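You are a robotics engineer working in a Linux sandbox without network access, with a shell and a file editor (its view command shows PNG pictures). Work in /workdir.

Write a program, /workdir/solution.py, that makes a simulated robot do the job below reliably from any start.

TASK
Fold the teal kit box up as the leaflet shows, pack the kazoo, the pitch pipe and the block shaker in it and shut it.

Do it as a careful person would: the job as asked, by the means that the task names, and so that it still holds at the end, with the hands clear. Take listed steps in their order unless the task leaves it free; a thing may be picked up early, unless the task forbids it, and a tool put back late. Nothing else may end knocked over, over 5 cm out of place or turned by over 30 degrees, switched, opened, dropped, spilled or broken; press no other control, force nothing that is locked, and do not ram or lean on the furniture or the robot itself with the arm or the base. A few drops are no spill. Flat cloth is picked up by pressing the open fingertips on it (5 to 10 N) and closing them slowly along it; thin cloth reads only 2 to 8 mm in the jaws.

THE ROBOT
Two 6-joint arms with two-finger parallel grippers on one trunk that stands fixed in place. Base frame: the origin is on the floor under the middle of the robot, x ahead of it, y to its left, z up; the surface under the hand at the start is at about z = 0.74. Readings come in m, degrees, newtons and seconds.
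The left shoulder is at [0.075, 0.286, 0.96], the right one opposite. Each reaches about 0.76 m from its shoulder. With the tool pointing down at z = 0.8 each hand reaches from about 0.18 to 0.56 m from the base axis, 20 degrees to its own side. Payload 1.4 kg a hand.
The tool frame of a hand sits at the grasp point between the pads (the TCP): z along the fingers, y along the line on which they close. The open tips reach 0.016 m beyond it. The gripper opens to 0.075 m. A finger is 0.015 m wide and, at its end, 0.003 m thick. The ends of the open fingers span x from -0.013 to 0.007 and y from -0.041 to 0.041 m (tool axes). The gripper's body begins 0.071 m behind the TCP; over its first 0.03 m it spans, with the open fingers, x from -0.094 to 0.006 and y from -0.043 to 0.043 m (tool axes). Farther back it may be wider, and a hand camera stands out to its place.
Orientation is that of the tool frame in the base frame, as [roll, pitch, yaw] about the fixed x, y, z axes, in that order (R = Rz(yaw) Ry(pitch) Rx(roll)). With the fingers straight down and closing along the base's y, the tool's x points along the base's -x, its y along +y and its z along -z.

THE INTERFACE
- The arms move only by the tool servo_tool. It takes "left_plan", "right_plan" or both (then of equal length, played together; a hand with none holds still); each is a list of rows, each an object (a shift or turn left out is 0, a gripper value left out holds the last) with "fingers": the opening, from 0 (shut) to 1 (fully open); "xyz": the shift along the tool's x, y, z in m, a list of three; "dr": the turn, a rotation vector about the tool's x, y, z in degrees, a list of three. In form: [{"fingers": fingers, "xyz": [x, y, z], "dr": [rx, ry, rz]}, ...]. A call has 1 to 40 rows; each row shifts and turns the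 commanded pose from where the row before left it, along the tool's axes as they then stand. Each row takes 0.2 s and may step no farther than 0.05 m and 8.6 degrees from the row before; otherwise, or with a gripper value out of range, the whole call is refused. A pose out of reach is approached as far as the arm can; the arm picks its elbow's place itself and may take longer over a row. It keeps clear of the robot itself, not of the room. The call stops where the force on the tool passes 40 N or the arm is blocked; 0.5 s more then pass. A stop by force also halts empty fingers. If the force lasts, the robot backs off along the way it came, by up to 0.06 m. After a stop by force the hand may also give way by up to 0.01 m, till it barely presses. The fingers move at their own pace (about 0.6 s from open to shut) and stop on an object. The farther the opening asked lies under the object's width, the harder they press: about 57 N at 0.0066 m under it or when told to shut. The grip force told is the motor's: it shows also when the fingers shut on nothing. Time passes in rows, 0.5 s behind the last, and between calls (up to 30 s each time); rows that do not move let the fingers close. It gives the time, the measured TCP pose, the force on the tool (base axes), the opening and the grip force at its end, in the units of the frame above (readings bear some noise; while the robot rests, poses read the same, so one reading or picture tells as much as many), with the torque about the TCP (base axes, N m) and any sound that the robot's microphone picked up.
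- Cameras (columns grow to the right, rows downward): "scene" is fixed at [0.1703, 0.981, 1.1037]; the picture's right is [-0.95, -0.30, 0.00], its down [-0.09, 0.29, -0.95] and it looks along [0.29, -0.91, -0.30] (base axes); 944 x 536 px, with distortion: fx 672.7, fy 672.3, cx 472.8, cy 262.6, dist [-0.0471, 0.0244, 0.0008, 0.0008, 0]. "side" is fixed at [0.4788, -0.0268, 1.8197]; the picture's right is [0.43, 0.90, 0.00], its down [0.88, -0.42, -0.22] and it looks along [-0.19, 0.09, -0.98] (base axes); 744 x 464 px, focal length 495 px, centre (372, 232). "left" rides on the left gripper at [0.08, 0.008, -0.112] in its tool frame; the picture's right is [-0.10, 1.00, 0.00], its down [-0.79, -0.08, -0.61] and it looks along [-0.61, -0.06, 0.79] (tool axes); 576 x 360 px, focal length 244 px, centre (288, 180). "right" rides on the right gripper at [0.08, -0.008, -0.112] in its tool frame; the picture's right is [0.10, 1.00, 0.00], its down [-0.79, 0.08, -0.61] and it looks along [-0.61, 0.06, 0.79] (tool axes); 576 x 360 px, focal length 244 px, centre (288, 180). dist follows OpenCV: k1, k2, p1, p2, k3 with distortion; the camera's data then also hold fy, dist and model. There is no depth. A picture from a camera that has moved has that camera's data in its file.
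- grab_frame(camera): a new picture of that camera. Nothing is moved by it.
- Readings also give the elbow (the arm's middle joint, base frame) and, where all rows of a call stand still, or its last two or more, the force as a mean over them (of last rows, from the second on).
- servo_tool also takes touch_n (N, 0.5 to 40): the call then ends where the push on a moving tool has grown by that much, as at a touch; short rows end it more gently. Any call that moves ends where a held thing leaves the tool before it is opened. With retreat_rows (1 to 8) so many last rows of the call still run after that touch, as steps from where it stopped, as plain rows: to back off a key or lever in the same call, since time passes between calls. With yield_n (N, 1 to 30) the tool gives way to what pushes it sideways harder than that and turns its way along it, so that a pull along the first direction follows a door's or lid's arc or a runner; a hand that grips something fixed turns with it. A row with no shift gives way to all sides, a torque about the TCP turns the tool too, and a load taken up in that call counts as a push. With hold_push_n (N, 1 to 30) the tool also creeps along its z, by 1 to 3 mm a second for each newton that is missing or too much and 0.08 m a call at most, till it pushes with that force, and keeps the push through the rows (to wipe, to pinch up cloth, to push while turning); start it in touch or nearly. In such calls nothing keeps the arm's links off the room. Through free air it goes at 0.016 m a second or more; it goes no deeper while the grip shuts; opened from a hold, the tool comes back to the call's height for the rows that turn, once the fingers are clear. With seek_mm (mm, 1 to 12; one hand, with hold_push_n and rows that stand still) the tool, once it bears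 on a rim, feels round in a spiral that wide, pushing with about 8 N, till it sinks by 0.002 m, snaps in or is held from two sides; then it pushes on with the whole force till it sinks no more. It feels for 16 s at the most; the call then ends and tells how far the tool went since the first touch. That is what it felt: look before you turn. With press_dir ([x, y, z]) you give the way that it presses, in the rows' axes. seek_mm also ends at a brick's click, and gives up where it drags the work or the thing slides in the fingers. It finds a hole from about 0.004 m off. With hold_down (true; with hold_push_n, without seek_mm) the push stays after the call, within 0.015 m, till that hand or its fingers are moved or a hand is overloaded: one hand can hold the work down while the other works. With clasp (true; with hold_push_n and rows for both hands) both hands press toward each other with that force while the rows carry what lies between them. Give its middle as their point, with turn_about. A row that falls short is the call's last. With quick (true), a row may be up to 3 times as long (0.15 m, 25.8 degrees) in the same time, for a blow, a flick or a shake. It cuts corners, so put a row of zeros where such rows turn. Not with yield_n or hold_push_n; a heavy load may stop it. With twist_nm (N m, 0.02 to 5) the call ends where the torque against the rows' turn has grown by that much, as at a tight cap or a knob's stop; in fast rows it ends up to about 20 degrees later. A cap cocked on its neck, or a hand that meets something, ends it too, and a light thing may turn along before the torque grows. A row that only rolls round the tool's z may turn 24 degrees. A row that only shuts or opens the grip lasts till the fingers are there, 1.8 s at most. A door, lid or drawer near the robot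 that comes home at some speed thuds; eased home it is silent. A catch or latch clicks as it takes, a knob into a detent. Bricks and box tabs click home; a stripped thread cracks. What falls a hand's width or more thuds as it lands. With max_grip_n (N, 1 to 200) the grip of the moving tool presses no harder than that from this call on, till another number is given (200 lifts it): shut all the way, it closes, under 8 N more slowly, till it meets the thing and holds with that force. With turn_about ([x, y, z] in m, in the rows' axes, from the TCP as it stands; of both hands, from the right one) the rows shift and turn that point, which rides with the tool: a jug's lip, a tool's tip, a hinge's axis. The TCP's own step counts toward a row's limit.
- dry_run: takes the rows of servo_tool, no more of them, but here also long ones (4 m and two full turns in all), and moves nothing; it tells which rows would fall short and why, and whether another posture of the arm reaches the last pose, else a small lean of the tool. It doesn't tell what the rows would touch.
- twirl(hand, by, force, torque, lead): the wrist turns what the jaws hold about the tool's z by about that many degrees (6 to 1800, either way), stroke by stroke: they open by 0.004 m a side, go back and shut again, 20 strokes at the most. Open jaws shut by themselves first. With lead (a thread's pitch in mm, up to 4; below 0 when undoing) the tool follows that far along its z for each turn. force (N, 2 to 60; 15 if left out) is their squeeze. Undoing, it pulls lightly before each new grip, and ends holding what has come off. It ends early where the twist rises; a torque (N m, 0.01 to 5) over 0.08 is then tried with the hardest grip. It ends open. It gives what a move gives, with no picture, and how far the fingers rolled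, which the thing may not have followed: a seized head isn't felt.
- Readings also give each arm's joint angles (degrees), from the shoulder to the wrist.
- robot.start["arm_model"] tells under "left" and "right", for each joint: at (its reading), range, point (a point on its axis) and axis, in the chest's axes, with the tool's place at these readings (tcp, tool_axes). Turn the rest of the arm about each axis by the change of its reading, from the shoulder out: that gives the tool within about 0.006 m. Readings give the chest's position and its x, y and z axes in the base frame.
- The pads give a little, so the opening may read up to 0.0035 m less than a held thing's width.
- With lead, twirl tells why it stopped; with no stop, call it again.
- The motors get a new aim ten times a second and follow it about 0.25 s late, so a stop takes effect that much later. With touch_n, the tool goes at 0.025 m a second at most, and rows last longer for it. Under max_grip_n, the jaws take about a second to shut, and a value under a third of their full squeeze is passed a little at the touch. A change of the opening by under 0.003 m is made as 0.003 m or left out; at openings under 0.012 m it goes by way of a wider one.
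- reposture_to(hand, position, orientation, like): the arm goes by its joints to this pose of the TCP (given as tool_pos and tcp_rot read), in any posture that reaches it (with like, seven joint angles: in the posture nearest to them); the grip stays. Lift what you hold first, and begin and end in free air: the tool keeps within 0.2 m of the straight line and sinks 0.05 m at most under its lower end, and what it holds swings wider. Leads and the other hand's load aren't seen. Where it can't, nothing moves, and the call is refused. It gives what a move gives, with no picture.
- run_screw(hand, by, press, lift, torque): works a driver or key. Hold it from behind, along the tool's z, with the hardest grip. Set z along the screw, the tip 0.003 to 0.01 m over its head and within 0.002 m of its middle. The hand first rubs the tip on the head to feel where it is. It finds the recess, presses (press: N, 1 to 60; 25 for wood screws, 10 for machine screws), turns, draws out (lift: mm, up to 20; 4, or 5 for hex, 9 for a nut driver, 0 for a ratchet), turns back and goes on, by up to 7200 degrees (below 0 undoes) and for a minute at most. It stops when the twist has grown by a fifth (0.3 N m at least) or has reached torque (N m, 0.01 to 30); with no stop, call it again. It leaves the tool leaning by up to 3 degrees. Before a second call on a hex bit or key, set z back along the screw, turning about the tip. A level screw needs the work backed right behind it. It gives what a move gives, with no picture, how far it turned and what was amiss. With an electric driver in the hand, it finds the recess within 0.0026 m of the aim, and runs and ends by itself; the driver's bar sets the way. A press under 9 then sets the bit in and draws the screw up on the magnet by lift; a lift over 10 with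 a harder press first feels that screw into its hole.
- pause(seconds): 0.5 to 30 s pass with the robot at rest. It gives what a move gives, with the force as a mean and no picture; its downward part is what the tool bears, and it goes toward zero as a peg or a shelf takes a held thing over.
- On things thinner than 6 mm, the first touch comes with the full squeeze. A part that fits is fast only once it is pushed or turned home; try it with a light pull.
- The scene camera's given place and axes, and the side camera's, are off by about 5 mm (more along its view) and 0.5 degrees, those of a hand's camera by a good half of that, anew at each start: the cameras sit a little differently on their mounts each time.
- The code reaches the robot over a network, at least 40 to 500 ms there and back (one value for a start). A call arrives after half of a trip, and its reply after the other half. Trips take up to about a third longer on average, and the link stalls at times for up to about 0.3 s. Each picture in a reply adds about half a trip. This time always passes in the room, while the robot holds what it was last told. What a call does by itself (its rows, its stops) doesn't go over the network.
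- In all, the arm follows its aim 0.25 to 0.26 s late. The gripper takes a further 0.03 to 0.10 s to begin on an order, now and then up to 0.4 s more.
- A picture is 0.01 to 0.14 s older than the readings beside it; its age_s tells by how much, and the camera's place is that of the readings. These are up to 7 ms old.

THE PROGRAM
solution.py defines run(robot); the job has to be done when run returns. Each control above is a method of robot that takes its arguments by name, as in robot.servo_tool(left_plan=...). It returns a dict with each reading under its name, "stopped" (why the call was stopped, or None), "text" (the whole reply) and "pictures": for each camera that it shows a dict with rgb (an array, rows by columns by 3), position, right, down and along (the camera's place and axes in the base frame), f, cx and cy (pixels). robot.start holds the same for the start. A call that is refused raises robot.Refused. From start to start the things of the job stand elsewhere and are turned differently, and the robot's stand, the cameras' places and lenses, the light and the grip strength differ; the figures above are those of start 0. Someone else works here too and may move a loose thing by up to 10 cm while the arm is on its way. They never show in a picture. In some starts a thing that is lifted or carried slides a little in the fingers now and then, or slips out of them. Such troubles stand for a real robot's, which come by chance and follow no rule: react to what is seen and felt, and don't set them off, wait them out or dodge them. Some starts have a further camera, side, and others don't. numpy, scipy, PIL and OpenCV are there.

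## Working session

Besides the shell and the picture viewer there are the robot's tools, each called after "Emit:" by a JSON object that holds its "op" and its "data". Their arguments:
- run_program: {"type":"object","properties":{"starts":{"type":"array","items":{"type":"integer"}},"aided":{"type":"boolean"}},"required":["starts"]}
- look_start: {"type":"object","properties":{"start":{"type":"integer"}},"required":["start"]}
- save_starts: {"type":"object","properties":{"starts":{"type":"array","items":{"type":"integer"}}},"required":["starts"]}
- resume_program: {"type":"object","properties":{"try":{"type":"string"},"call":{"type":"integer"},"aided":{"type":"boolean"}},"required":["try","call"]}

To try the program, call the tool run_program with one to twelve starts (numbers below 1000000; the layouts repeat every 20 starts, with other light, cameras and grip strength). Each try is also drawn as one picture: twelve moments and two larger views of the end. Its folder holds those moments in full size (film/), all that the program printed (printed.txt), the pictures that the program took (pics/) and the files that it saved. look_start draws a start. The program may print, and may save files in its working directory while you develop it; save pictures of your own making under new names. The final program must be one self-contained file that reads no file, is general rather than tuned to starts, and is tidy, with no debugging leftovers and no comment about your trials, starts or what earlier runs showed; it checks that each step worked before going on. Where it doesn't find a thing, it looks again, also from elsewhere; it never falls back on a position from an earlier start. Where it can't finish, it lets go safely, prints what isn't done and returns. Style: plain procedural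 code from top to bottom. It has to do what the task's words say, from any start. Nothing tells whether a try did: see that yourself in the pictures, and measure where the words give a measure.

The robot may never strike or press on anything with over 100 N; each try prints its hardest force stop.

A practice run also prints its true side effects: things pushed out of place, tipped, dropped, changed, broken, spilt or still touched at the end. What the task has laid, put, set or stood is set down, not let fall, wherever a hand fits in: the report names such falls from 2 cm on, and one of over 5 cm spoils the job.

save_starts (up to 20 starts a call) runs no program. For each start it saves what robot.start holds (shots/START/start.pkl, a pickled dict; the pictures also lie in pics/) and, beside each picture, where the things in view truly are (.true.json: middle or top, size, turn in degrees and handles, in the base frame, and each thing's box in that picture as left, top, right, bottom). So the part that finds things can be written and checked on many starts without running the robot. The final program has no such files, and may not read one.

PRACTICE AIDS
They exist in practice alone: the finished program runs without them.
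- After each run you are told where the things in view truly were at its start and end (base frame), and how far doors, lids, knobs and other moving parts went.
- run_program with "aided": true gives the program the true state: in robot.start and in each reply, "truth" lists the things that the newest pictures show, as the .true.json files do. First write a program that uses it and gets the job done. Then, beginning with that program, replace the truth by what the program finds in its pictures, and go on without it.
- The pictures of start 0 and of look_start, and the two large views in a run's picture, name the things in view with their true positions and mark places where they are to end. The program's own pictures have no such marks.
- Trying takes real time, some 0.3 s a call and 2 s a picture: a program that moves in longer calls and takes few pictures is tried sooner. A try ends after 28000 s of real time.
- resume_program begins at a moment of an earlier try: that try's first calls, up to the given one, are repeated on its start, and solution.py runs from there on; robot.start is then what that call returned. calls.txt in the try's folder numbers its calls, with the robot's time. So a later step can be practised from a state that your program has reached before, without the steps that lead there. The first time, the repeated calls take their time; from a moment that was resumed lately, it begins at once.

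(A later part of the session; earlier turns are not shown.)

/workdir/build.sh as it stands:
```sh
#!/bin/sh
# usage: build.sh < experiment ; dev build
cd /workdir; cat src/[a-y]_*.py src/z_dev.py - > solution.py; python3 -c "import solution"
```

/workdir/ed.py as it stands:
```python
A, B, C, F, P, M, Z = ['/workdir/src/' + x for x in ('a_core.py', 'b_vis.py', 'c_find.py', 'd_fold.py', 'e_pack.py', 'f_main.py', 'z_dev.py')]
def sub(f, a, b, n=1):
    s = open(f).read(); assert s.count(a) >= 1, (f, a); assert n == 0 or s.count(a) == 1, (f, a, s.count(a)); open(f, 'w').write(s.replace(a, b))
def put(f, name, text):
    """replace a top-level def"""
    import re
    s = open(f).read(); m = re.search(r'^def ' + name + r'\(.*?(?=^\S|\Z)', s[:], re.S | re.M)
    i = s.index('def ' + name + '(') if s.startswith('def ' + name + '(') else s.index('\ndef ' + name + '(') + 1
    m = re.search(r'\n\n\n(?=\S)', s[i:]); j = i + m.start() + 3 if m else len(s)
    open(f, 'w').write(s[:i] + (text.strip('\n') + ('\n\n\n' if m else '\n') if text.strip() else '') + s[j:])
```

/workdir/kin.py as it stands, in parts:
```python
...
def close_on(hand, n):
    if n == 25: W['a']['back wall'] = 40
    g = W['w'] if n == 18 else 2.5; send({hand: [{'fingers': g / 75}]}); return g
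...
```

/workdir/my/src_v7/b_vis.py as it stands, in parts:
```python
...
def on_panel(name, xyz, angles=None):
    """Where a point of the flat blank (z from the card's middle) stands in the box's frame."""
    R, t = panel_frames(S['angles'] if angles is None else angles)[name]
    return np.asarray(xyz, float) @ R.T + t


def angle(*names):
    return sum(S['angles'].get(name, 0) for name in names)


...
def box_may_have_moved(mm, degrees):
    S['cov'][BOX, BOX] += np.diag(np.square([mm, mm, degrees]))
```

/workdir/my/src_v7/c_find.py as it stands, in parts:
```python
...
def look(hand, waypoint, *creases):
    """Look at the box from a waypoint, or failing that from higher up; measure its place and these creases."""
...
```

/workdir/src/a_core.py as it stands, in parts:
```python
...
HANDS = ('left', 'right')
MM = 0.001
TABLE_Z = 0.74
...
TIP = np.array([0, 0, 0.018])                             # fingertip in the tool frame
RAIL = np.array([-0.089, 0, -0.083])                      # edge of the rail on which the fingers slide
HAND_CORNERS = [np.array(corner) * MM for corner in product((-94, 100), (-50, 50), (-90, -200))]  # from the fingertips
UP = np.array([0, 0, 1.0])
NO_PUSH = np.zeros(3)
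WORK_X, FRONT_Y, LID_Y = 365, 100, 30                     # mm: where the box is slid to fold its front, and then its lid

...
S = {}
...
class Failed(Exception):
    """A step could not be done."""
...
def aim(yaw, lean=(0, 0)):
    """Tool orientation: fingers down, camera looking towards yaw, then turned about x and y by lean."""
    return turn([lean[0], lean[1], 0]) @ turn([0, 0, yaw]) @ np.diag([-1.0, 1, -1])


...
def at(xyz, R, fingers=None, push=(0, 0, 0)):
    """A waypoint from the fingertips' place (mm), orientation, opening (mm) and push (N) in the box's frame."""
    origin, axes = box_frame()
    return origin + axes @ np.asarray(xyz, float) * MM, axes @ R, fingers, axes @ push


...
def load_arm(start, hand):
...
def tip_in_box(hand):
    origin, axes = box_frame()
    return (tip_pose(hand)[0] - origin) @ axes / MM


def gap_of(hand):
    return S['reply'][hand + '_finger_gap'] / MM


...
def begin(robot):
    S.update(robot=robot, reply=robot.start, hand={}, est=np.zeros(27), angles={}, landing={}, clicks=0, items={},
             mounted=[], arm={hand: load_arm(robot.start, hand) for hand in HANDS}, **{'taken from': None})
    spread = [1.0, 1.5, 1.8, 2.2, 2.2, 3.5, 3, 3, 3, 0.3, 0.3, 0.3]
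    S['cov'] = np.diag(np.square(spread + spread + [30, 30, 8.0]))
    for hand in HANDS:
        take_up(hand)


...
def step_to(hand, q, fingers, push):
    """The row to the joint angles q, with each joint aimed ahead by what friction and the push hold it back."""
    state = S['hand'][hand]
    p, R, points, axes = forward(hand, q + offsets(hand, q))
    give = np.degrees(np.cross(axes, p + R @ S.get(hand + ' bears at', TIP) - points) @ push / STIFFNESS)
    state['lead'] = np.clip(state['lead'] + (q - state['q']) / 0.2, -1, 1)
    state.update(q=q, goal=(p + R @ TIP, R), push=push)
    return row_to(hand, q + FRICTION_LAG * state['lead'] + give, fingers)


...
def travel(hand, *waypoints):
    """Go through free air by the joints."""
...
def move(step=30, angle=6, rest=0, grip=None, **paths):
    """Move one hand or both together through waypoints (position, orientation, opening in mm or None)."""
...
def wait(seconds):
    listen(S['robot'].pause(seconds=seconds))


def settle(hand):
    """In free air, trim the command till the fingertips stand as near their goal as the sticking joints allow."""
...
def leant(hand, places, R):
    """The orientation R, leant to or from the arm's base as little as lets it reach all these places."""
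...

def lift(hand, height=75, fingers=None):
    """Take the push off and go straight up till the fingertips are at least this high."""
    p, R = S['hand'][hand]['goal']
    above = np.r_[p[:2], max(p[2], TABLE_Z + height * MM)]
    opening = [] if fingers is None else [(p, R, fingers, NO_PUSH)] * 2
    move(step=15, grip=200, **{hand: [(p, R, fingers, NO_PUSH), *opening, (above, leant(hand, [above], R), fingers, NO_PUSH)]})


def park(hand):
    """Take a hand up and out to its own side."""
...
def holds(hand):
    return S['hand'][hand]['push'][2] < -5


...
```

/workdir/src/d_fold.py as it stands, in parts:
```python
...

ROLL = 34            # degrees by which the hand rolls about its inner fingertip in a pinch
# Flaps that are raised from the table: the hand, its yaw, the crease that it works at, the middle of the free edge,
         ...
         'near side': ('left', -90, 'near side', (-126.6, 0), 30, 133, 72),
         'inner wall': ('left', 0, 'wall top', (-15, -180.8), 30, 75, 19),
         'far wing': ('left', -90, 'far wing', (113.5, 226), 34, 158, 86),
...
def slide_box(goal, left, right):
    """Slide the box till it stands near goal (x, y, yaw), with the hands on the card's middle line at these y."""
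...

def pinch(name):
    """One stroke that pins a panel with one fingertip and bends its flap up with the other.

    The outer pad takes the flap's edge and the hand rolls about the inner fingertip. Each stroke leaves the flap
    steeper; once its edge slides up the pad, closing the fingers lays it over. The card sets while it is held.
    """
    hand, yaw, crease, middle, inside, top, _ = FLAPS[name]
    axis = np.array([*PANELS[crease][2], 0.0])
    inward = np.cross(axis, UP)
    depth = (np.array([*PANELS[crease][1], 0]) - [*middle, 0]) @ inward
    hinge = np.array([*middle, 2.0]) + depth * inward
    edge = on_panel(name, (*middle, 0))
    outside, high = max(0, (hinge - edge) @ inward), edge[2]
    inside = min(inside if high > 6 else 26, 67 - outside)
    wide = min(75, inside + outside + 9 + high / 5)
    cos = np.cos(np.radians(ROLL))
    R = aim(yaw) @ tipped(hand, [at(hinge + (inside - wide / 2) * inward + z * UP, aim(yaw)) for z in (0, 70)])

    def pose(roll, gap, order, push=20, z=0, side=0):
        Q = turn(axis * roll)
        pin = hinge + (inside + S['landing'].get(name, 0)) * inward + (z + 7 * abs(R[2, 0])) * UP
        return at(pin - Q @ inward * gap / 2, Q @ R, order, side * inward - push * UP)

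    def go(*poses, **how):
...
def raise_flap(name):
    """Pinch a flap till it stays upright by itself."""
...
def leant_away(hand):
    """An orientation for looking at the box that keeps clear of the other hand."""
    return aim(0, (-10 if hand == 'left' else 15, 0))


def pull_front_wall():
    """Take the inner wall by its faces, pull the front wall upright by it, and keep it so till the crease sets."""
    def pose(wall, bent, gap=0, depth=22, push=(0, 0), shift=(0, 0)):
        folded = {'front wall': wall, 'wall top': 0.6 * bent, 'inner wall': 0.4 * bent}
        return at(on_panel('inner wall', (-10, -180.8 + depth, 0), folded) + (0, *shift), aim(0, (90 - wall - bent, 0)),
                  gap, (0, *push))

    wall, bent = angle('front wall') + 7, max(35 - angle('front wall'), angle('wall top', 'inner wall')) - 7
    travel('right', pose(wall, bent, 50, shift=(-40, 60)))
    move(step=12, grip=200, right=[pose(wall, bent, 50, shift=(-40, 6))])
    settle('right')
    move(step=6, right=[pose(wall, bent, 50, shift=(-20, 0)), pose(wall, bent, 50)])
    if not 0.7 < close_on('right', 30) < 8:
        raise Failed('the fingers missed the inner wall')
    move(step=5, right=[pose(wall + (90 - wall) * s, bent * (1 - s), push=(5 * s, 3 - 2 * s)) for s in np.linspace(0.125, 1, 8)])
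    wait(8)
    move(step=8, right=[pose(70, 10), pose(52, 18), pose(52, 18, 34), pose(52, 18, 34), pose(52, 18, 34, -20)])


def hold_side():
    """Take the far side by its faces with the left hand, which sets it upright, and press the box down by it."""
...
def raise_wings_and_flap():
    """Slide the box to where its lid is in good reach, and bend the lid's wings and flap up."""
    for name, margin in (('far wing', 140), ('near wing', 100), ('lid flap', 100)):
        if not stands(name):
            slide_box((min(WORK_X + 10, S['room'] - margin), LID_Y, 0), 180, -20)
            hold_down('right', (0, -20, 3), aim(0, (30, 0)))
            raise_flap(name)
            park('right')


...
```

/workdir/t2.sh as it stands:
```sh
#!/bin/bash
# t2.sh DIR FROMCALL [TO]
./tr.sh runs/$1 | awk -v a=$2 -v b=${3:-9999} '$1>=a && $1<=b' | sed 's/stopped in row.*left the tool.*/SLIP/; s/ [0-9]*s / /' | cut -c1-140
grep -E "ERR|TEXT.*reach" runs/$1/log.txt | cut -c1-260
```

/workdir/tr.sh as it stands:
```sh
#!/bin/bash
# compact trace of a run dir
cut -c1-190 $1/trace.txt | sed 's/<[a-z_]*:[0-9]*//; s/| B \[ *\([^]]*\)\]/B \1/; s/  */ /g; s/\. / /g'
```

```bash
cd /workdir && sed -E 's/ real [0-9]*//; s/ [nf](S|FE|BE)[0-9]+//g; s/ box \[[^]]*\] \|//' runs/084_start13/log.txt | grep -v TEXT | tail -22 | cut -c1-170
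```

```text
  276 fit r BAD 140/352 d[ 4. -0.  0.]  box [362.  42.  -3.] err [ 1. -8. -1.]
  276 fit r ok 141/352 d[ 22. -12.   0.]  box [359.  41.  -3.] err [-2. -9. -1.]
[288 879s] wedged | FW90 WT44 IW124 | l [84.3 42.3 10.3] g2.2 | r [-57.1 -78.   13.9] g15.4
resume wedged 288
[289 882s] tilted turn [ 0.2 22.   0.2] rail [ 63.2 -80.5  75.8] | FW90 WT44 IW123 | r [-57.2 -80.6  15.6] g15.4
[292 886s] z14 p1 turn [ 0.2 22.2  0.2] rail [ 63.6 -80.3  75.1] | FW90 WT44 IW123 | r [-57.1 -80.4  15.3] g15.4
[295 891s] z14 p4 turn [ 0.6 22.9 -0.1] rail [ 63.5 -81.   73.2] | FW90 WT45 IW123 | r [-57.8 -79.9  14.9] g15.0
[296 893s] z14 p8 turn [ 0.7 23.  -0.2] rail [ 62.9 -81.2  71.5] | FW90 WT46 IW123 | r [-58.6 -79.9  13.3] g15.0
[297 894s] p14 turn [ 0.7 23.  -0.2] rail [ 62.2 -81.2  69.9] | FW90 WT47 IW122 | r [-59.2 -79.8  11.7] g15.0
[300 898s] closed turn [ 0.5 22.9  0.7] rail [ 62.4 -82.3  69.3] | FW91 WT59 IW121 | r [-58.8 -83.   10.8] g9.0
[301 900s] opened turn [-0.  22.9  0.3] rail [ 62.1 -83.2  69.1] | FW90 WT60 IW118 | r [-59.1 -83.8  10.6] g12.8
[302 901s] p19 turn [ 0.1 22.8  0. ] rail [ 61.5 -83.2  67.1] | FW90 WT70 IW108 | r [-59.7 -83.2   8.5] g12.8
[304 904s] closed turn [ 0.3 22.9  0.7] rail [ 61.7 -82.4  66.7] | FW90 WT73 IW108 | r [-59.5 -83.3   8.3] g9.0
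   SOUND heard: click, click
[305 905s] opened turn [ 0.1 23.   0.4] rail [ 61.3 -83.6  66.1] | FW90 WT80 IW99 | r [-60.  -84.3   7.8] g13.1
[306 907s] p23 turn [-0.2 23.3  0.4] rail [ 60.1 -84.6  64.3] | FW90 WT80 IW99 | r [-61.5 -85.5   6.7] g13.1
[308 910s] closed turn [ 0.1 23.   0.7] rail [ 61.  -82.5  64.8] | FW90 WT81 IW99 | r [-60.3 -83.6   6.5] g9.0
[310 914s] waited turn [ 0.1 23.   0.7] rail [ 61.  -82.5  64.8] | FW90 WT81 IW99 | r [-60.3 -83.6   6.5] g9.0
[313 920s] up | FW90 WT80 IW99 | l [84.4 41.8 10.3] g2.2 | r [-55.  -83.1  96.4] g29.8
```

```bash
cd /workdir
for d in runs/058_*; do echo $d; grep -E "pinch IW|fit l.*WT|== 5|== 4" $d/log.txt | sed -E 's/ real [0-9]*//; s/ok [0-9\/]* d\[[^]]*\]//; s/err.*//' | cut -c1-150; done; grep "inner wall" my/src_v6/d_fold.py my/src_v7/d_fold.py | grep left; sed -n '/^def raise_front_wall/,/^def lock/p' my/src_v7/d_fold.py
```

```text
runs/058_start1
[234 678s] == 4 fold_back_ears | nBE86 fBE87 nS75 fS77 nFE87 fFE87 | box [356. 102.   0.]
  236 fit l  WT0/0(n42) box [357.  99.   0.] 
     pinch IW i20 g75 F17 A0 | i19 g68 F16 A1 | i21 g67 F22 A16 | i12 g39 F20 A8 bias 0
  245 fit l  WT8/6(n44) box [371. 113.  -6.] 
     pinch IW i20 g75 F16 A8 | i20 g69 F15 A8 | i9 g45 F20 A47 bias 0
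  256 fit l  WT14/10(n51) box [382. 123.  -9.] 
     pinch IW i21 g75 F16 A18 | i20 g67 F16 A18 | i13 g45 F20 A58 bias 0
  266 fit l  WT18/12(n52) box [391. 134. -12.] 
     pinch IW i21 g75 F16 A24 | i18 g65 F14 A24 | i13 g42 F19 A66 | i10 g31 F28 A74 bias 0
  278 fit l  WT39/10(n44) box [404. 150. -15.] 
     pinch IW i30 g75 F15 A44 | i27 g59 F16 A55 | i29 g49 F25 A99 | i29 g31 F24 A125 | i29 g31 F25 A126 | i28 g17 F24 A161 bias 0
  290 fit l  WT88/15(n20) box [403. 147. -14.] 
[306 903s] == 5 raise_front_wall | nBE84 IW26 fBE72 nS75 WT14 fS80 FW49 nFE87 fFE87 | box [401. 149. -16.]
runs/058_start10
[307 762s] == 4 fold_back_ears | nS74 nFE84 nBE86 fS70 fFE87 fBE85 | box [375. 106.  -2.]
  309 fit l  WT5/0(n36) box [363. 103.  -1.] 
     pinch IW i18 g75 F16 A0 | i15 g64 F14 A0 | i17 g63 F20 A13 | i16 g40 F23 A0 bias 0
  318 fit l  WT5/1(n44) box [376. 111.  -5.] 
     pinch IW i18 g75 F15 A0 | i14 g66 F16 A0 | i15 g39 F22 A5 bias 0
  326 fit l  WT10/5(n50) box [391. 119. -10.] 
     pinch IW i19 g75 F15 A5 | i16 g65 F15 A6 | i22 g59 F22 A52 bias 0
  334 fit l  WT19/16(n43) box [398. 120. -12.] 
     pinch IW i20 g75 F14 A20 | i17 g64 F12 A20 | i16 g45 F18 A60 bias 0
  344 fit l  WT24/22(n52) box [404. 132. -14.] 
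     pinch IW i21 g74 F15 A28 | i18 g64 F16 A28 | i17 g42 F20 A77 bias 0
  357 fit l BAD 58/169 d[ 2. -4.  0.] WT73/44(n27) box [404. 132. -14.] 
  359 fit l  WT50/44(n54) box [408. 154. -13.] 
     pinch IW i29 g75 F15 A52 | i24 g51 F14 A57 | i28 g49 F23 A90 | i28 g28 F23 A118 | i29 g28 F26 A119 | i28 g17 F24 A145 bias 0
  371 fit l  WT86/78(n30) box [409. 154. -14.] 
[386 987s] == 5 raise_front_wall | nS74 nFE84 FW47 WT32 IW4 nBE84 fS73 fFE87 fBE74 | box [419. 154. -15.]
runs/058_start13
[178 544s] == 4 fold_back_ears | nS74 nFE83 fS71 nBE88 fFE86 fBE83 | box [362. 110.   0.]
  180 fit l  WT5/0(n36) box [362. 101.  -1.] 
     pinch IW i18 g75 F17 A0 | i17 g66 F14 A0 | i20 g65 F23 A14 | i16 g39 F24 A5 bias 0
  189 fit l  WT7/5(n46) box [377. 109.  -5.] 
     pinch IW i18 g75 F17 A5 | i15 g65 F14 A5 | i11 g44 F22 A40 bias 0
  197 fit l  WT11/8(n46) box [391. 120.  -9.] 
     pinch IW i20 g75 F16 A12 | i19 g69 F16 A12 | i6 g39 F20 A51 | i12 g38 F28 A54 bias 0
  207 fit l  WT23/7(n52) box [406. 133. -14.] 
     pinch IW i21 g74 F16 A26 | i21 g68 F16 A27 | i24 g43 F26 A96 | i30 g24 F30 A143 | i31 g24 F29 A146 | i31 g19 F28 A158 bias 0
  219 fit l  WT86/12(n25) box [409. 131. -15.] 
[232 736s] == 5 raise_front_wall | nS76 FW49 nFE83 WT10 IW28 fS74 nBE87 fFE86 fBE74 | box [406. 139. -14.]
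runs/058_start16
[236 608s] == 4 fold_back_ears | nFE84 nS74 fFE86 fS76 nBE87 fBE86 | box [341. 100.   1.]
  239 fit l  WT3/0(n38) box [344.  98.   1.] 
     pinch IW i19 g75 F16 A0 | i18 g67 F15 A1 | i21 g67 F20 A15 | i15 g41 F22 A7 bias 0
  251 fit l  WT8/6(n47) box [352. 104.  -1.] 
     pinch IW i20 g75 F18 A7 | i20 g69 F16 A7 | i10 g41 F20 A38 bias 0
  262 fit l  WT8/5(n48) box [362. 117.  -3.] 
     pinch IW i21 g74 F16 A10 | i19 g68 F17 A10 | i9 g40 F22 A37 bias 0
  274 fit l  WT10/5(n55) box [372. 131.  -5.] 
     pinch IW i20 g75 F18 A12 | i20 g68 F16 A12 | i8 g40 F22 A46 bias 0
  282 fit l  WT13/6(n52) box [380. 145.  -5.] 
     pinch IW i21 g75 F17 A16 | i20 g68 F15 A16 | i15 g42 F20 A54 | i11 g33 F27 A61 bias 0
  292 fit l  WT30/6(n44) box [391. 168.  -7.] 
     pinch IW i26 g75 F16 A32 | i24 g66 F16 A32 | i26 g44 F22 A98 | i25 g26 F25 A126 | i26 g25 F24 A126 | i24 g15 F21 A155 bias 0
  304 fit l  WT84/11(n22) box [391. 168.  -7.] 
[318 844s] == 5 raise_front_wall | FW50 WT10 nFE84 IW30 nS75 fFE86 fS79 nBE85 fBE70 | box [387. 170.  -7.]
runs/058_start5
[209 649s] == 4 fold_back_ears | nFE84 nS73 fFE87 fS76 nBE88 fBE86 | box [359. 107.   3.]
  211 fit l  WT0/0(n44) box [365.  97.   2.] 
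     pinch IW i18 g75 F16 A0 | i17 g66 F15 A0 | i20 g65 F22 A15 | i16 g40 F25 A6 bias 0
  220 fit l  WT6/6(n54) box [372. 104.   0.] 
     pinch IW i18 g74 F16 A6 | i16 g64 F13 A6 | i8 g41 F20 A40 bias 0
  228 fit l  WT9/6(n51) box [385. 119.  -4.] 
     pinch IW i19 g75 F17 A11 | i18 g67 F14 A11 | i7 g41 F22 A47 bias 0
  236 fit l  WT12/6(n51) box [394. 134.  -4.] 
     pinch IW i20 g74 F17 A16 | i17 g64 F14 A16 | i12 g42 F22 A54 | i11 g35 F26 A59 bias 0
  252 fit l  WT28/9(n47) box [406. 150.  -7.] 
     pinch IW i24 g75 F16 A34 | i23 g64 F14 A35 | i25 g45 F23 A94 | i23 g25 F27 A120 | i24 g25 F28 A121 | i20 g14 F25 A136 bias 0
  264 fit l  WT80/12(n41) box [412. 151.  -9.] 
  282 fit l  WT78/12(n39) box [411. 151.  -9.] 
runs/058_start6
[199 557s] == 4 fold_back_ears | nS74 nBE85 nFE83 fS72 fBE83 fFE86 | box [373. 100.   1.]
  201 fit l  WT7/0(n35) box [367.  98.   1.] 
     pinch IW i20 g75 F18 A0 | i20 g69 F17 A1 | i21 g40 F23 A0 bias 0
  209 fit l  WT11/1(n38) box [376. 102.  -2.] 
     pinch IW i19 g74 F17 A0 | i18 g69 F17 A0 | i18 g41 F22 A4 | i20 g19 F27 A4 | i21 g18 F27 A4 | i21 g10 F28 A4 bias 0
  224 fit l  WT9/5(n36) box [391. 110.  -9.] 
     pinch IW i20 g75 F16 A4 | i20 g71 F16 A4 | i12 g46 F20 A42 bias 0
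  233 fit l  WT11/10(n53) box [405. 120. -14.] 
     pinch IW i19 g75 F16 A12 | i18 g67 F16 A12 | i10 g50 F18 A56 bias 0
  241 fit l  WT21/19(n50) box [408. 122. -15.] 
     pinch IW i21 g75 F16 A24 | i21 g67 F14 A24 | i18 g44 F20 A88 | i18 g21 F23 A118 | i18 g21 F24 A119 | i15 g10 F24 A140 bias 0
  253 fit l  WT84/78(n41) box [409. 123. -15.] 
[266 771s] == 5 raise_front_wall | nS77 nBE84 nFE83 FW48 WT33 IW4 fS74 fBE70 fFE86 | box [412. 126. -16.]
my/src_v7/d_fold.py:         'inner wall': ('left', 0, 'wall top', (-15, -180.8), 30, 135, 68),
def raise_front_wall():
    """Bend the inner wall up as a handle, and pull the front wall up by it."""
    if angle('front wall') < 35:
        raise_flap('inner wall')
        hold_side()
        look('right', at((-15, -160, 100), leant_away('right')), 'wall top', 'inner wall')
        pull_front_wall()
        S['angles'].update({'front wall': 45, 'wall top': 25, 'inner wall': 20})


def lock_front_wall():
```

```bash
cd /workdir && sed -E 's/ real [0-9]*//; s/ok [0-9\/]* d\[[^]]*\]//' runs/081_start13/log.txt | head -16 | cut -c1-170; ./t2.sh 081_start13 213 232
```

```text
  180 fit l  WT5/0(n39) box [362. 100.  -1.] err [  0. -10.  -1.]
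     pinch IW i18 g75 F17 A0 | i17 g66 F15 A0 | i16 g54 F24 A43 bias 0
  189 fit l  WT12/12(n38) box [377. 108.  -6.] err [ 1. -7.  0.]
     pinch IW i20 g74 F16 A11 | i18 g67 F17 A11 | i18 g54 F25 A55 bias 0
  198 fit l  WT19/21(n48) box [385. 111.  -9.] err [ 1. -9.  0.]
     pinch IW i20 g74 F16 A21 | i20 g68 F17 A21 | i20 g54 F23 A70 bias 0
  206 fit l  WT30/32(n45) box [390. 112. -11.] err [ 2. -8. -1.]
[206 640s] flap | nS74 nFE83 WT32 IW1 fS74 nBE87 fFE86 fBE83 | box [388. 120. -10.]
resume held 212
  215 fit r  WT33/32(n44) box [385. 111. -11.] err [-1. -9. -1.]
[224 697s] pulled | nS74 FW45 nFE83 WT27 IW-1 fS90 nBE87 fFE87 fBE83 | box [385. 121. -11.] | l [83.4 39.2  8.3] g2.2 | r [  -9.5 -139.7  101.4] g34.6
[241 737s] closed | nS88 FW91 nFE110 WT85 IW1 fS90 nBE87 fFE97 fBE83 | box [385. 122. -11.] | l [83.5 39.4  8.2] g2.2 | r [ -7.8 -73.9  44.3] g0.0
ERR Failed('the right hand cannot reach [0.364, 0.044, 0.784]') ['exp:insist(step=2, angle=2, rest=1, right=[pry(lean, 14)])', 'insist:return move(**how)', 'move:play({ha
[246 755s] end | nS89 FW91 nFE110 WT88 IW1 fS89 nBE87 fFE97 fBE83 | box [385. 122. -11.]
214 travel:225 | B 386 120 -10 | r[ -15.9 -160.5 99.1] g74.9/0 F[2 1 1.] 
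216 travel:225 | B 386 120 -10 | r[ -9.1 -194.2 81.8] g49.9/0 F[ 3 1 -1.] 
217 pull_front_wall:1062 | B 386 120 -10 | r[ -13 -195.6 25.9] g49.9/0 F[-1 -1 1.] 
218 settle:295 | B 386 120 -10 | r[ -8.8 -194.3 26.4] g49.9/0 F[-1 1 1.] 
219 pull_front_wall:1064 | B 386 120 -10 | r[ -8.3 -156.6 21.9] g49.9/0 F[-1 -3 2.] 
220 close_on:303 | FW2 B 386 120 -10 | r[ -7.6 -153.4 19.7] g2.6/30 F[-0 -1 1.] 
221 close_on:303 | B 386 120 -10 | r[ -7.6 -153.4 19.7] g2.6/31 F[-1 -2 1.] 
222 pull_front_wall:1067 | FW80 nFE86 WT18 IW-6 fFE89 B 385 122 -11 | r[-13.1 -87.4 76.7] g2.6/31 F[ -4 -10 -0.] 
223 pull_front_wall:1068 | B 385 122 -11 
224 pull_front_wall:1069 | FW45 nFE83 WT27 IW-1 fFE87 B 385 121 -11 | r[ -9.5 -139.7 101.4] g34.6/0 F[-1 0 -2.] 
225 roll_inner_wall:1102 | B 385 121 -11 | r[ -10.1 -160 37.4] g34.6/0 F[-2 -2 0.] 
226 roll_inner_wall:1105 | WT29 B 385 121 -11 | r[ -8.9 -139.1 47.2] g34.6/0 F[-3 -3 1.] 
227 roll_inner_wall:1105 | FW61 WT33 IW0 fFE88 B 385 121 -11 | r[ -8.6 -118.8 60.4] g34.2/0 F[-2 -3 1.] 
228 roll_inner_wall:1105 | FW75 nFE85 WT40 IW3 fFE89 B 385 121 -11 | r[ -9 -91.8 70.8] g34.2/0 F[-3 -5 1.] 
229 roll_inner_wall:1105 | FW81 nFE89 WT47 IW5 B 385 121 -11 | r[ -8.9 -77.9 65.5] g34.6/0 F[-2 -4 2.] 
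230 roll_inner_wall:1105 | FW86 nFE99 WT52 IW6 B 385 121 -11 | r[ -8.4 -68.2 58.2] g34.2/0 F[ 1 -2 8.] 
231 roll_inner_wall:1105 | FW91 nFE103 WT48 IW2 fFE97 B 385 122 -11 | r[ -8 -65.6 56.9] g33.9/0 F[ 1 -5 16.] 
232 insist:253 | nS76 nFE105 WT53 IW3 fFE103 B 385 122 -11 | r[ -8.3 -68 52.1] g25.9/0 F[-1 -6 19.] 
ERR Failed('the right hand cannot reach [0.364, 0.044, 0.784]') ['exp:insist(step=2, angle=2, rest=1, right=[pry(lean, 14)])', 'insist:return move(**how)', 'move:play({hand: solve(hand, poses[hand] + poses[hand][-1:] * rest) for han', "solve:raise Failed(f'the
```

```bash
cd /workdir && ./t2.sh 081_start13 181 205 | cut -c1-110 | grep -v ERR
```

```text
181 pinch:958 | B 362 110 0 | l[ -16.2 -148.7 6.1] g74.9/0 F[-3 4 2.] 
182 settle:295 | B 362 110 0 | l[ -15.1 -150.8 6.8] g74.9/0 F[ 4 -2 -2.] 
183 pinch:961 | B 362 110 0 | l[ -15.9 -150.5 1.1] g74.6/0 F[ 2 -1 17.] 
184 pinch:969 | B 362 108 0 | l[ -14.2 -147.9 0.7] g65.6/10 F[-2 0 15.] 
185 pinch:976 | WT29 IW14 fS83 fFE107 B 371 113 -4 | l[ -16.6 -138.2 14.8] g53.8/4 F[-4 -5 24.] 
186 pinch:984 | B 371 113 -4 
187 pinch:985 | WT12 IW-1 fS74 fFE86 B 376 115 -6 | l[ -13.2 -151.8 72.4] g74.6/0 F[-0 1 0.] 
188 travel:225 | B 376 115 -6 | l[ -13.6 -126.7 80.6] g74.6/0 F[ 5 -5 -0.] 
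190 pinch:958 | B 376 115 -6 | l[ -13.1 -152.2 10.4] g74.6/0 F[-0 1 0.] 
191 settle:295 | B 376 115 -6 | l[ -14.5 -150.4 8.3] g74.6/0 F[1 0 2.] 
192 pinch:961 | B 376 115 -6 | l[ -16.9 -148.8 0.6] g74.2/0 F[ 1 -0 16.] 
193 pinch:969 | B 376 114 -6 | l[ -15 -147.7 0.4] g67.2/12 F[ 3 -5 17.] 
194 pinch:976 | WT42 IW13 fS84 fFE106 B 383 120 -9 | l[ -16.1 -137 14.4] g53.8/0 F[-6 -6 25.] 
195 pinch:984 | B 384 120 -9 
196 pinch:985 | WT21 IW0 fS74 fFE86 B 384 120 -9 | l[ -16.1 -148.5 70.8] g74.6/0 F[-6 5 -0.] 
197 travel:225 | B 384 120 -9 | l[ -14 -126.5 79.9] g74.6/0 F[ 2 -3 -1.] 
199 pinch:958 | B 384 120 -9 | l[ -16.2 -148.4 8.3] g74.6/0 F[ 1 -1 2.] 
200 pinch:961 | B 384 120 -9 | l[ -16.4 -148.4 0.1] g74.2/0 F[ 1 0 16.] 
201 pinch:969 | B 384 117 -9 | l[ -14.8 -145.7 0 ] g67.5/9 F[ 1 -2 17.] 
202 pinch:976 | WT59 IW11 fS86 fFE115 B 388 120 -10 | l[ -14.9 -134.3 14.7] g54.1/0 F[-5 -4 23.] 
203 pinch:984 | B 388 120 -10 
204 pinch:985 | WT32 IW1 fS74 fFE86 B 388 120 -10 | l[ -15.4 -147.9 70.9] g74.6/0 F[-5 4 0.] 
205 travel:225 | B 388 120 -10 | l[ -13.4 -126.3 79.5] g74.6/0 F[ 4 -2 -0.] 
```

```bash
cd /workdir && cp -r src my/src_v8 && python3 - <<'E'
exec(open('/workdir/ed.py').read())
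sub(A, "S.get(hand + ' bears at', TIP)", "S['bearing'][hand]")
sub(A, "RAIL = np.array([-0.089, 0, -0.083])                      # edge of the rail on which the fingers slide\n", "ROOT = np.array([-0.087, 0, -0.057])                      # corner of the fingers' broad roots\n")
sub(A, "mounted=[], arm={hand: load_arm(robot.start, hand) for hand in HANDS}, **{'taken from': None})", "mounted=[], arm={hand: load_arm(robot.start, hand) for hand in HANDS}, bearing=dict.fromkeys(HANDS, TIP),\n             **{'taken from': None})")
put(A, 'insist', '''
def insist(hand, waypoints, **how):
    """Move through waypoints, and go on where the fingers only lose touch for a moment with the springy card."""
    for waypoint in waypoints:
        for _ in range(4):
            try:
                move(**how, **{hand: [waypoint]})
                break
            except Slipped:
                pass
''')
put(A, 'lift', '''
def lift(hand, height=75, fingers=None):
    """Take the push off and go straight up till the fingertips are at least this high."""
    p, R = S['hand'][hand]['goal']
    above = np.r_[p[:2], max(p[2], TABLE_Z + height * MM)]
    insist(hand, [(p, R, fingers, NO_PUSH)], grip=200, rest=0 if fingers is None else 2)
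    S['bearing'][hand] = TIP
    insist(hand, [(above, leant(hand, [above], R), fingers, NO_PUSH)], step=15)
''')
sub(F, "'inner wall': ('left', 0, 'wall top', (-15, -180.8), 30, 75, 19),", "'inner wall': ('left', 0, 'wall top', (-15, -180.8), 30, 135, 62),")
sub(F, "ROLL = 34 ", "FOLD_X = -55         # mm along the front wall at which the right hand folds the inner wall over\nROLL = 34 ")
sub(F, "    wide = min(75, inside + outside + 9 + high / 5)\n", "    if name == 'inner wall' and high < 24:\n        top = 75     # gently at first, so that the wall top's crease takes the bend rather than the one next to it\n    wide = min(75, inside + outside + 9 + high / 5)\n")
sub(F, "        pinch(name)\n    raise", "        try:\n            pinch(name)\n        except Slipped:\n            lift(hand, 70, 75)\n            box_may_have_moved(8, 3)\n    raise")
put(F, 'pull_front_wall', '''
def pull_front_wall():
    """Take the inner wall by its faces, pull the front wall upright by it, and keep it so till the crease sets."""
    def pose(wall, bent, gap=0, depth=30, push=(0, 0)):
        folded = {'front wall': wall, 'wall top': 0.85 * bent, 'inner wall': 0.15 * bent}
        return at(on_panel('inner wall', (-15, -180.8 + depth, 0), folded), aim(0, (90 - wall - bent, 0)), gap, (0, *push))

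    wall, bent = angle('front wall'), angle('wall top', 'inner wall')
    travel('right', pose(wall, bent, 45, -25))
    move(step=10, grip=200, right=[pose(wall, bent, 45)])
    settle('right')
    if not 0.7 < close_on('right', 30) < 8:
        raise Failed('the fingers missed the inner wall')
    move(step=5, right=[pose(wall + (90 - wall) * s, bent * (1 - s), push=(5 * s, 3 - 2 * s)) for s in np.linspace(0.125, 1, 8)])
    wait(8)
    S['angles']['front wall'] = 48
    move(step=8, right=[pose(70, 20), pose(52, 38), pose(52, 38, 45), pose(52, 38, 45), pose(52, 38, 45, -20)])
''')
put(F, 'roll_inner_wall', '''
def release_side():
    p, R = S['hand']['left']['goal']
    insist('left', [(p, R, 24, NO_PUSH), (p - 0.1 * R[:, 2] + 0.015 * UP, R, 24, NO_PUSH)], step=15, rest=2, grip=200)
    park('left')


def roll_inner_wall():
    """Push the inner wall over the ears with one fingertip, and squeeze it against the front wall.

    The two walls form a wedge between the fingertips, and the hand leans by half its angle so that they don't slip off.
    """
    def by_inner(y, z, lean, gap, push=0):
        R = aim(0, (lean, 0))
        return at(np.array([FOLD_X, y, z]) - R[:, 1] * gap / 2, R, gap, (0, 0, -push))

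    def by_outer(lean, gap, push):
        R = aim(0, (lean, 0))
        return at(np.array([FOLD_X, -88, 15]) + R[:, 1] * gap / 2, R, gap, (0, 0, -push))

    move(step=12, grip=200, right=[by_inner(-148, 112, 22, 56), by_inner(-143, 72, 26, 56)])
    move(step=5, angle=3, right=[by_inner(-115, 73, 33, 62), by_inner(-90, 81, 42, 68), by_inner(-70, 77, 46, 70)])
    insist('right', [by_inner(-58, 66, 45, 64, 2), by_inner(-54, 53, 42, 56, 4), by_inner(-53, 47, 40, 52, 6)], step=4, angle=3)
    insist('right', [by_outer(*wedge) for wedge in ((34, 42, 6), (24, 32, 6), (12, 21, 4), (0, 15, 0))],
           step=2, angle=2, rest=1, grip=25)
    if gap_of('right') > 19 or tip_in_box('right')[2] > 32:
        raise Failed('the inner wall does not fold down over the ears')


def press_tabs_home():
    """Tilt the hand along the folded wall till the fingers' roots bear on its top, and press the tabs into their slots.

    The fingertips in turn squeeze, which brings the tabs over the slots, and ease off, which lets the inner wall sink.
    """
    def pose(z, push, gap=None):
        return at((FOLD_X, -82, z), aim(0, (0, 22)), gap, (0, 0, -push))

    insist('right', [pose(18, 0)], step=2, angle=3, rest=1)
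    S['bearing']['right'] = ROOT
    insist('right', [pose(14, 3), pose(14, 8)], step=2, rest=1)
    for push in (13, 17, 20, 22, 23, 23):
        if S['clicks'] < 2:
            insist('right', [pose(14, push)], rest=1)
            close_on('right', 20)
            insist('right', [pose(14, push, 12.5)], rest=3)
    if S['clicks'] < 2:
        raise Failed("the inner wall's tabs do not click into their slots")
''')
put(F, 'raise_front_wall', '''
def slide_for_lid(margin):
    """Slide the box to where its front wall and its lid are both in good reach, so far (mm) from the leaflet."""
    slide_box((min(WORK_X - 5, S['room'] - margin), LID_Y, 0), 200, 20)


def raise_front_wall():
    """Bend the inner wall up as a handle, and pull the front wall up by it."""
    if angle('front wall') < 35:
        raise_flap('inner wall')
        slide_for_lid(140)
        park('left')
        look('right', at((-15, -160, 100), leant_away('right')), 'wall top')
        hold_side()
        pull_front_wall()
''')
put(F, 'lock_front_wall', '''
def lock_front_wall():
    """Roll the inner wall over the ears, and press till both tabs click into their slots."""
    if S['clicks'] < 2:
        if not holds('left'):
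            look('right', at((-15, -160, 120), leant_away('right')), 'front wall', 'inner wall')
            hold_side()
        roll_inner_wall()
        if S['clicks'] < 2:
            press_tabs_home()
        lift('right', 100, 30)
        park('right')
        release_side()
    S['angles'].update({'front wall': 89.5, 'wall top': 81.5, 'inner wall': 97.5, 'near side': 89, 'far side': 89,
                        'near front ear': 90, 'far front ear': 90})
''')
sub(F, "slide_box((min(WORK_X + 10, S['room'] - margin), LID_Y, 0), 180, -20)", "slide_for_lid(margin)")
sub(A, "WORK_X, FRONT_Y, LID_Y = 365, 100, 30 ", "WORK_X, FRONT_Y, LID_Y = 365, 100, 40 ")
sub(M, "    for hand in HANDS:\n        try:\n            if hand == 'right'", "    for hand in reversed(HANDS):\n        try:\n            if hand == 'right'")
E
cat kin.py | head -60; echo 'def exp(robot): go(robot)' | ./build.sh; python3 kin.py 40 2>&1 | tail -20
```

```text
# kinematic dry run of the whole job on the 20 layouts with perfect sensing
import pickle, sys, glob, json, traceback, numpy as np
exec(''.join(open(f).read() for f in sorted(glob.glob('/workdir/src/[a-y]*.py'))))
def things(k):
    T = {}
    for f in glob.glob(f'/workdir/shots/{k}/pics/*.true.json'):
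        d = json.load(open(f))
        for t in (d if isinstance(d, list) else d['things']): T[t['name']] = t
    return T
W = {}
class Kin:
    class Refused(Exception): pass
    def __init__(s, k): s.start = pickle.load(open(f'/workdir/shots/{k}/start.pkl', 'rb')); s.r = dict(s.start, stopped=None, text='', time=0); s.calls = 0
    def dry_run(s, **k): W['dry'] = W.get('dry', 0) + 1; return {'text': ''}
    def pause(s, seconds): s.r['time'] += seconds; s.calls += 1; return s.r
    def servo_tool(s, max_grip_n=None, **plans):
        s.calls += 1; r = dict(s.r)
        for key, rows in plans.items():
            h = key[:-5]; p = np.array(r[h + '_tool_pos']); R = Rotation.from_euler('xyz', r[h + '_tcp_rot'], degrees=True).as_matrix()
            for row in rows:
                if np.linalg.norm(row.get('xyz', 0)) > 0.05 or np.linalg.norm(row.get('dr', 0)) > 8.6: raise s.Refused(str(row))
                p = p + R @ row.get('xyz', [0, 0, 0]); R = R @ turn(row.get('dr', [0, 0, 0]))
                if 'fingers' in row: r[h + '_finger_gap'] = row['fingers'] * 0.075
            r[h + '_tool_pos'] = p; r[h + '_tcp_rot'] = Rotation.from_matrix(R).as_euler('xyz', degrees=True); r[h + '_joint angles'] = np.insert(S['hand'][h]['q'], 2, 0)
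            W['minr'] = min(W.get('minr', 9), p[0])
        r['time'] += 0.2 * len(rows) + 0.9; s.r = r; return r
FRICTION_LAG = FRICTION_LAG * 0; STIFFNESS = STIFFNESS * 100
def grab(hand): return None
def learn_mount(p): return True
def prepared(p, h=None): return p
def find_box(p): return True
def fit_box(p, creases=()):
    S['est'][BOX] = W['box']; S['angles'].update({c: W['a'].get(c, 0) for c in creases}); return True
def free_table_beyond(p):
    o, A = box_frame(); return (o / MM + RIM @ A.T)[:, 0].max() + W['gap']
def bare_table(p, c, half, step): return np.ones((2 * half // step + 1,) * 2, np.float32)
def spot_item(name, p, centre, half, step):
    v = S['items'].get(name); v = W['items'][name] if v is None else v
    return v if np.abs(v[:2] - centre).max() < half else None
def after(name, fn):
    f = globals()[name]
    def g(*a): r = f(*a); fn(*a); return r
    globals()[name] = g
def bump(c): W['a'][c] = {0: 30, 30: 76 if c != 'lid flap' else 65}.get(W['a'].get(c, 0), 92)
after('pinch', lambda n: bump(FLAPS[n][2]))
after('sweep_ear', lambda n, p: W['a'].update({n: 92 if W['a'].get(n) else 80}))
after('slide_once', lambda g, s: (W.update(box=g.copy()), W['ev'].append(f'slide{g[:2].round()}')))
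after('roll_inner_wall', lambda: S.update(clicks=2))
after('tuck_flap_in', lambda: W['a'].update({'back wall': 88, 'lid': 92}))
after('set_aside', lambda n: W['ev'].append(f"aside {n[:4]}{S['items'][n].round()}"))
after('hover_over', lambda n: W.update(w=ITEMS[n][1]))
def close_on(hand, n):
    if n == 25: W['a']['back wall'] = 40
    g = W['w'] if n == 18 else 2.5; send({hand: [{'fingers': g / 75}]}); return g
_tipped = tipped
def tipped(h, w):
    Q = _tipped(h, w); a = turn_of(Q)[1]
    if abs(a) > 1: W['ev'].append(f'tip{a:.0f}')
    return Q
def print(*a): W['ev'].append(' '.join(map(str, a)))
0 412 1420s x>0.251 dry57 aside pitc[ 380. -260.   16.]; aside bloc[ 320. -340.   39.]; slide[365. 100.]; slide[360.  40.]; tip10; OK
1 432 1474s x>0.229 dry111 slide[317. 100.]; slide[341. 100.]; slide[329.  40.]; slide[360.  40.]; tip10; aside pitc[ 400. -260.   11.]; aside kazo[ 400. -260.   17.]; OK
2 401 1380s x>0.253 dry44 aside bloc[ 400. -260.   17.]; slide[365. 100.]; slide[360.  40.]; tip10; OK
3 420 1442s x>0.213 dry93 slide[324. 100.]; slide[348. 100.]; slide[336.  40.]; slide[360.  40.]; tip10; aside kazo[ 400. -260.   12.]; OK
4 402 1381s x>0.253 dry48 slide[365. 100.]; slide[360.  40.]; tip10; aside kazo[ 400. -260.    6.]; OK
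5 410 1417s x>0.231 dry58 aside pitc[ 400. -260.   16.]; slide[347. 100.]; slide[365. 100.]; slide[359.  40.]; tip10; OK
6 413 1415s x>0.253 dry47 aside kazo[ 400. -260.   11.]; slide[365. 100.]; slide[360.  40.]; tip10; aside bloc[ 400. -260.   45.]; OK
7 419 1438s x>0.242 dry76 aside kazo[ 400. -260.    5.]; slide[330. 100.]; slide[354. 100.]; slide[342.  40.]; slide[360.  40.]; tip10; OK
8 424 1433s x>0.253 dry68 aside kazo[ 400. -260.    7.]; aside pitc[ 330. -330.   40.]; slide[365. 100.]; slide[360.  40.]; tip10; aside pitc[ 330. -330.    9.]; OK
9 408 1392s x>0.246 dry50 slide[365. 100.]; slide[360.  40.]; tip10; aside kazo[ 400. -260.    6.]; Trying to pack the instruments: the right hand cannot reach [0.335, -0.303, 0.805].; Trying to pack the instruments: the right hand cannot reach [0.335, -0.303, 0.805].; Trying to pack the instruments: the right hand cannot reach [0.335, -0.303, 0.805].; Not done: pack the instruments; shut the lid.
10 424 1434s x>0.253 dry71 aside bloc[ 400. -260.   15.]; aside pitc[ 330. -330.   38.]; slide[365. 100.]; slide[360.  40.]; tip10; aside pitc[ 330. -330.    9.]; OK
11 402 1386s x>0.253 dry57 slide[365. 100.]; slide[360.  40.]; tip10; aside kazo[ 380. -280.    4.]; OK
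12 412 1420s x>0.253 dry69 aside pitc[ 400. -260.    5.]; aside bloc[ 330. -330.   39.]; slide[365. 100.]; slide[360.  40.]; tip10; OK
13 381 1326s x>0.246 dry36 slide[360.  40.]; tip10; OK
14 401 1385s x>0.253 dry50 aside pitc[ 380. -260.    4.]; slide[365. 100.]; slide[360.  40.]; tip10; OK
15 414 1407s x>0.244 dry68 slide[365. 100.]; slide[360.  40.]; tip10; aside pitc[ 360. -260.    9.]; aside bloc[ 400. -260.    5.]; OK
16 432 1467s x>0.203 dry108 slide[322. 100.]; slide[346. 100.]; slide[334.  40.]; slide[360.  40.]; tip10; aside pitc[ 400. -300.    4.]; aside kazo[ 400. -300.   17.]; OK
17 401 1389s x>0.253 dry53 aside pitc[ 380. -210.   15.]; slide[365. 100.]; slide[360.  40.]; tip10; OK
18 401 1382s x>0.253 dry40 aside bloc[ 440. -310.    6.]; slide[365. 100.]; slide[360.  40.]; tip10; OK
19 390 1367s x>0.253 dry32 slide[365. 100.]; slide[360.  40.]; tip10; OK
```

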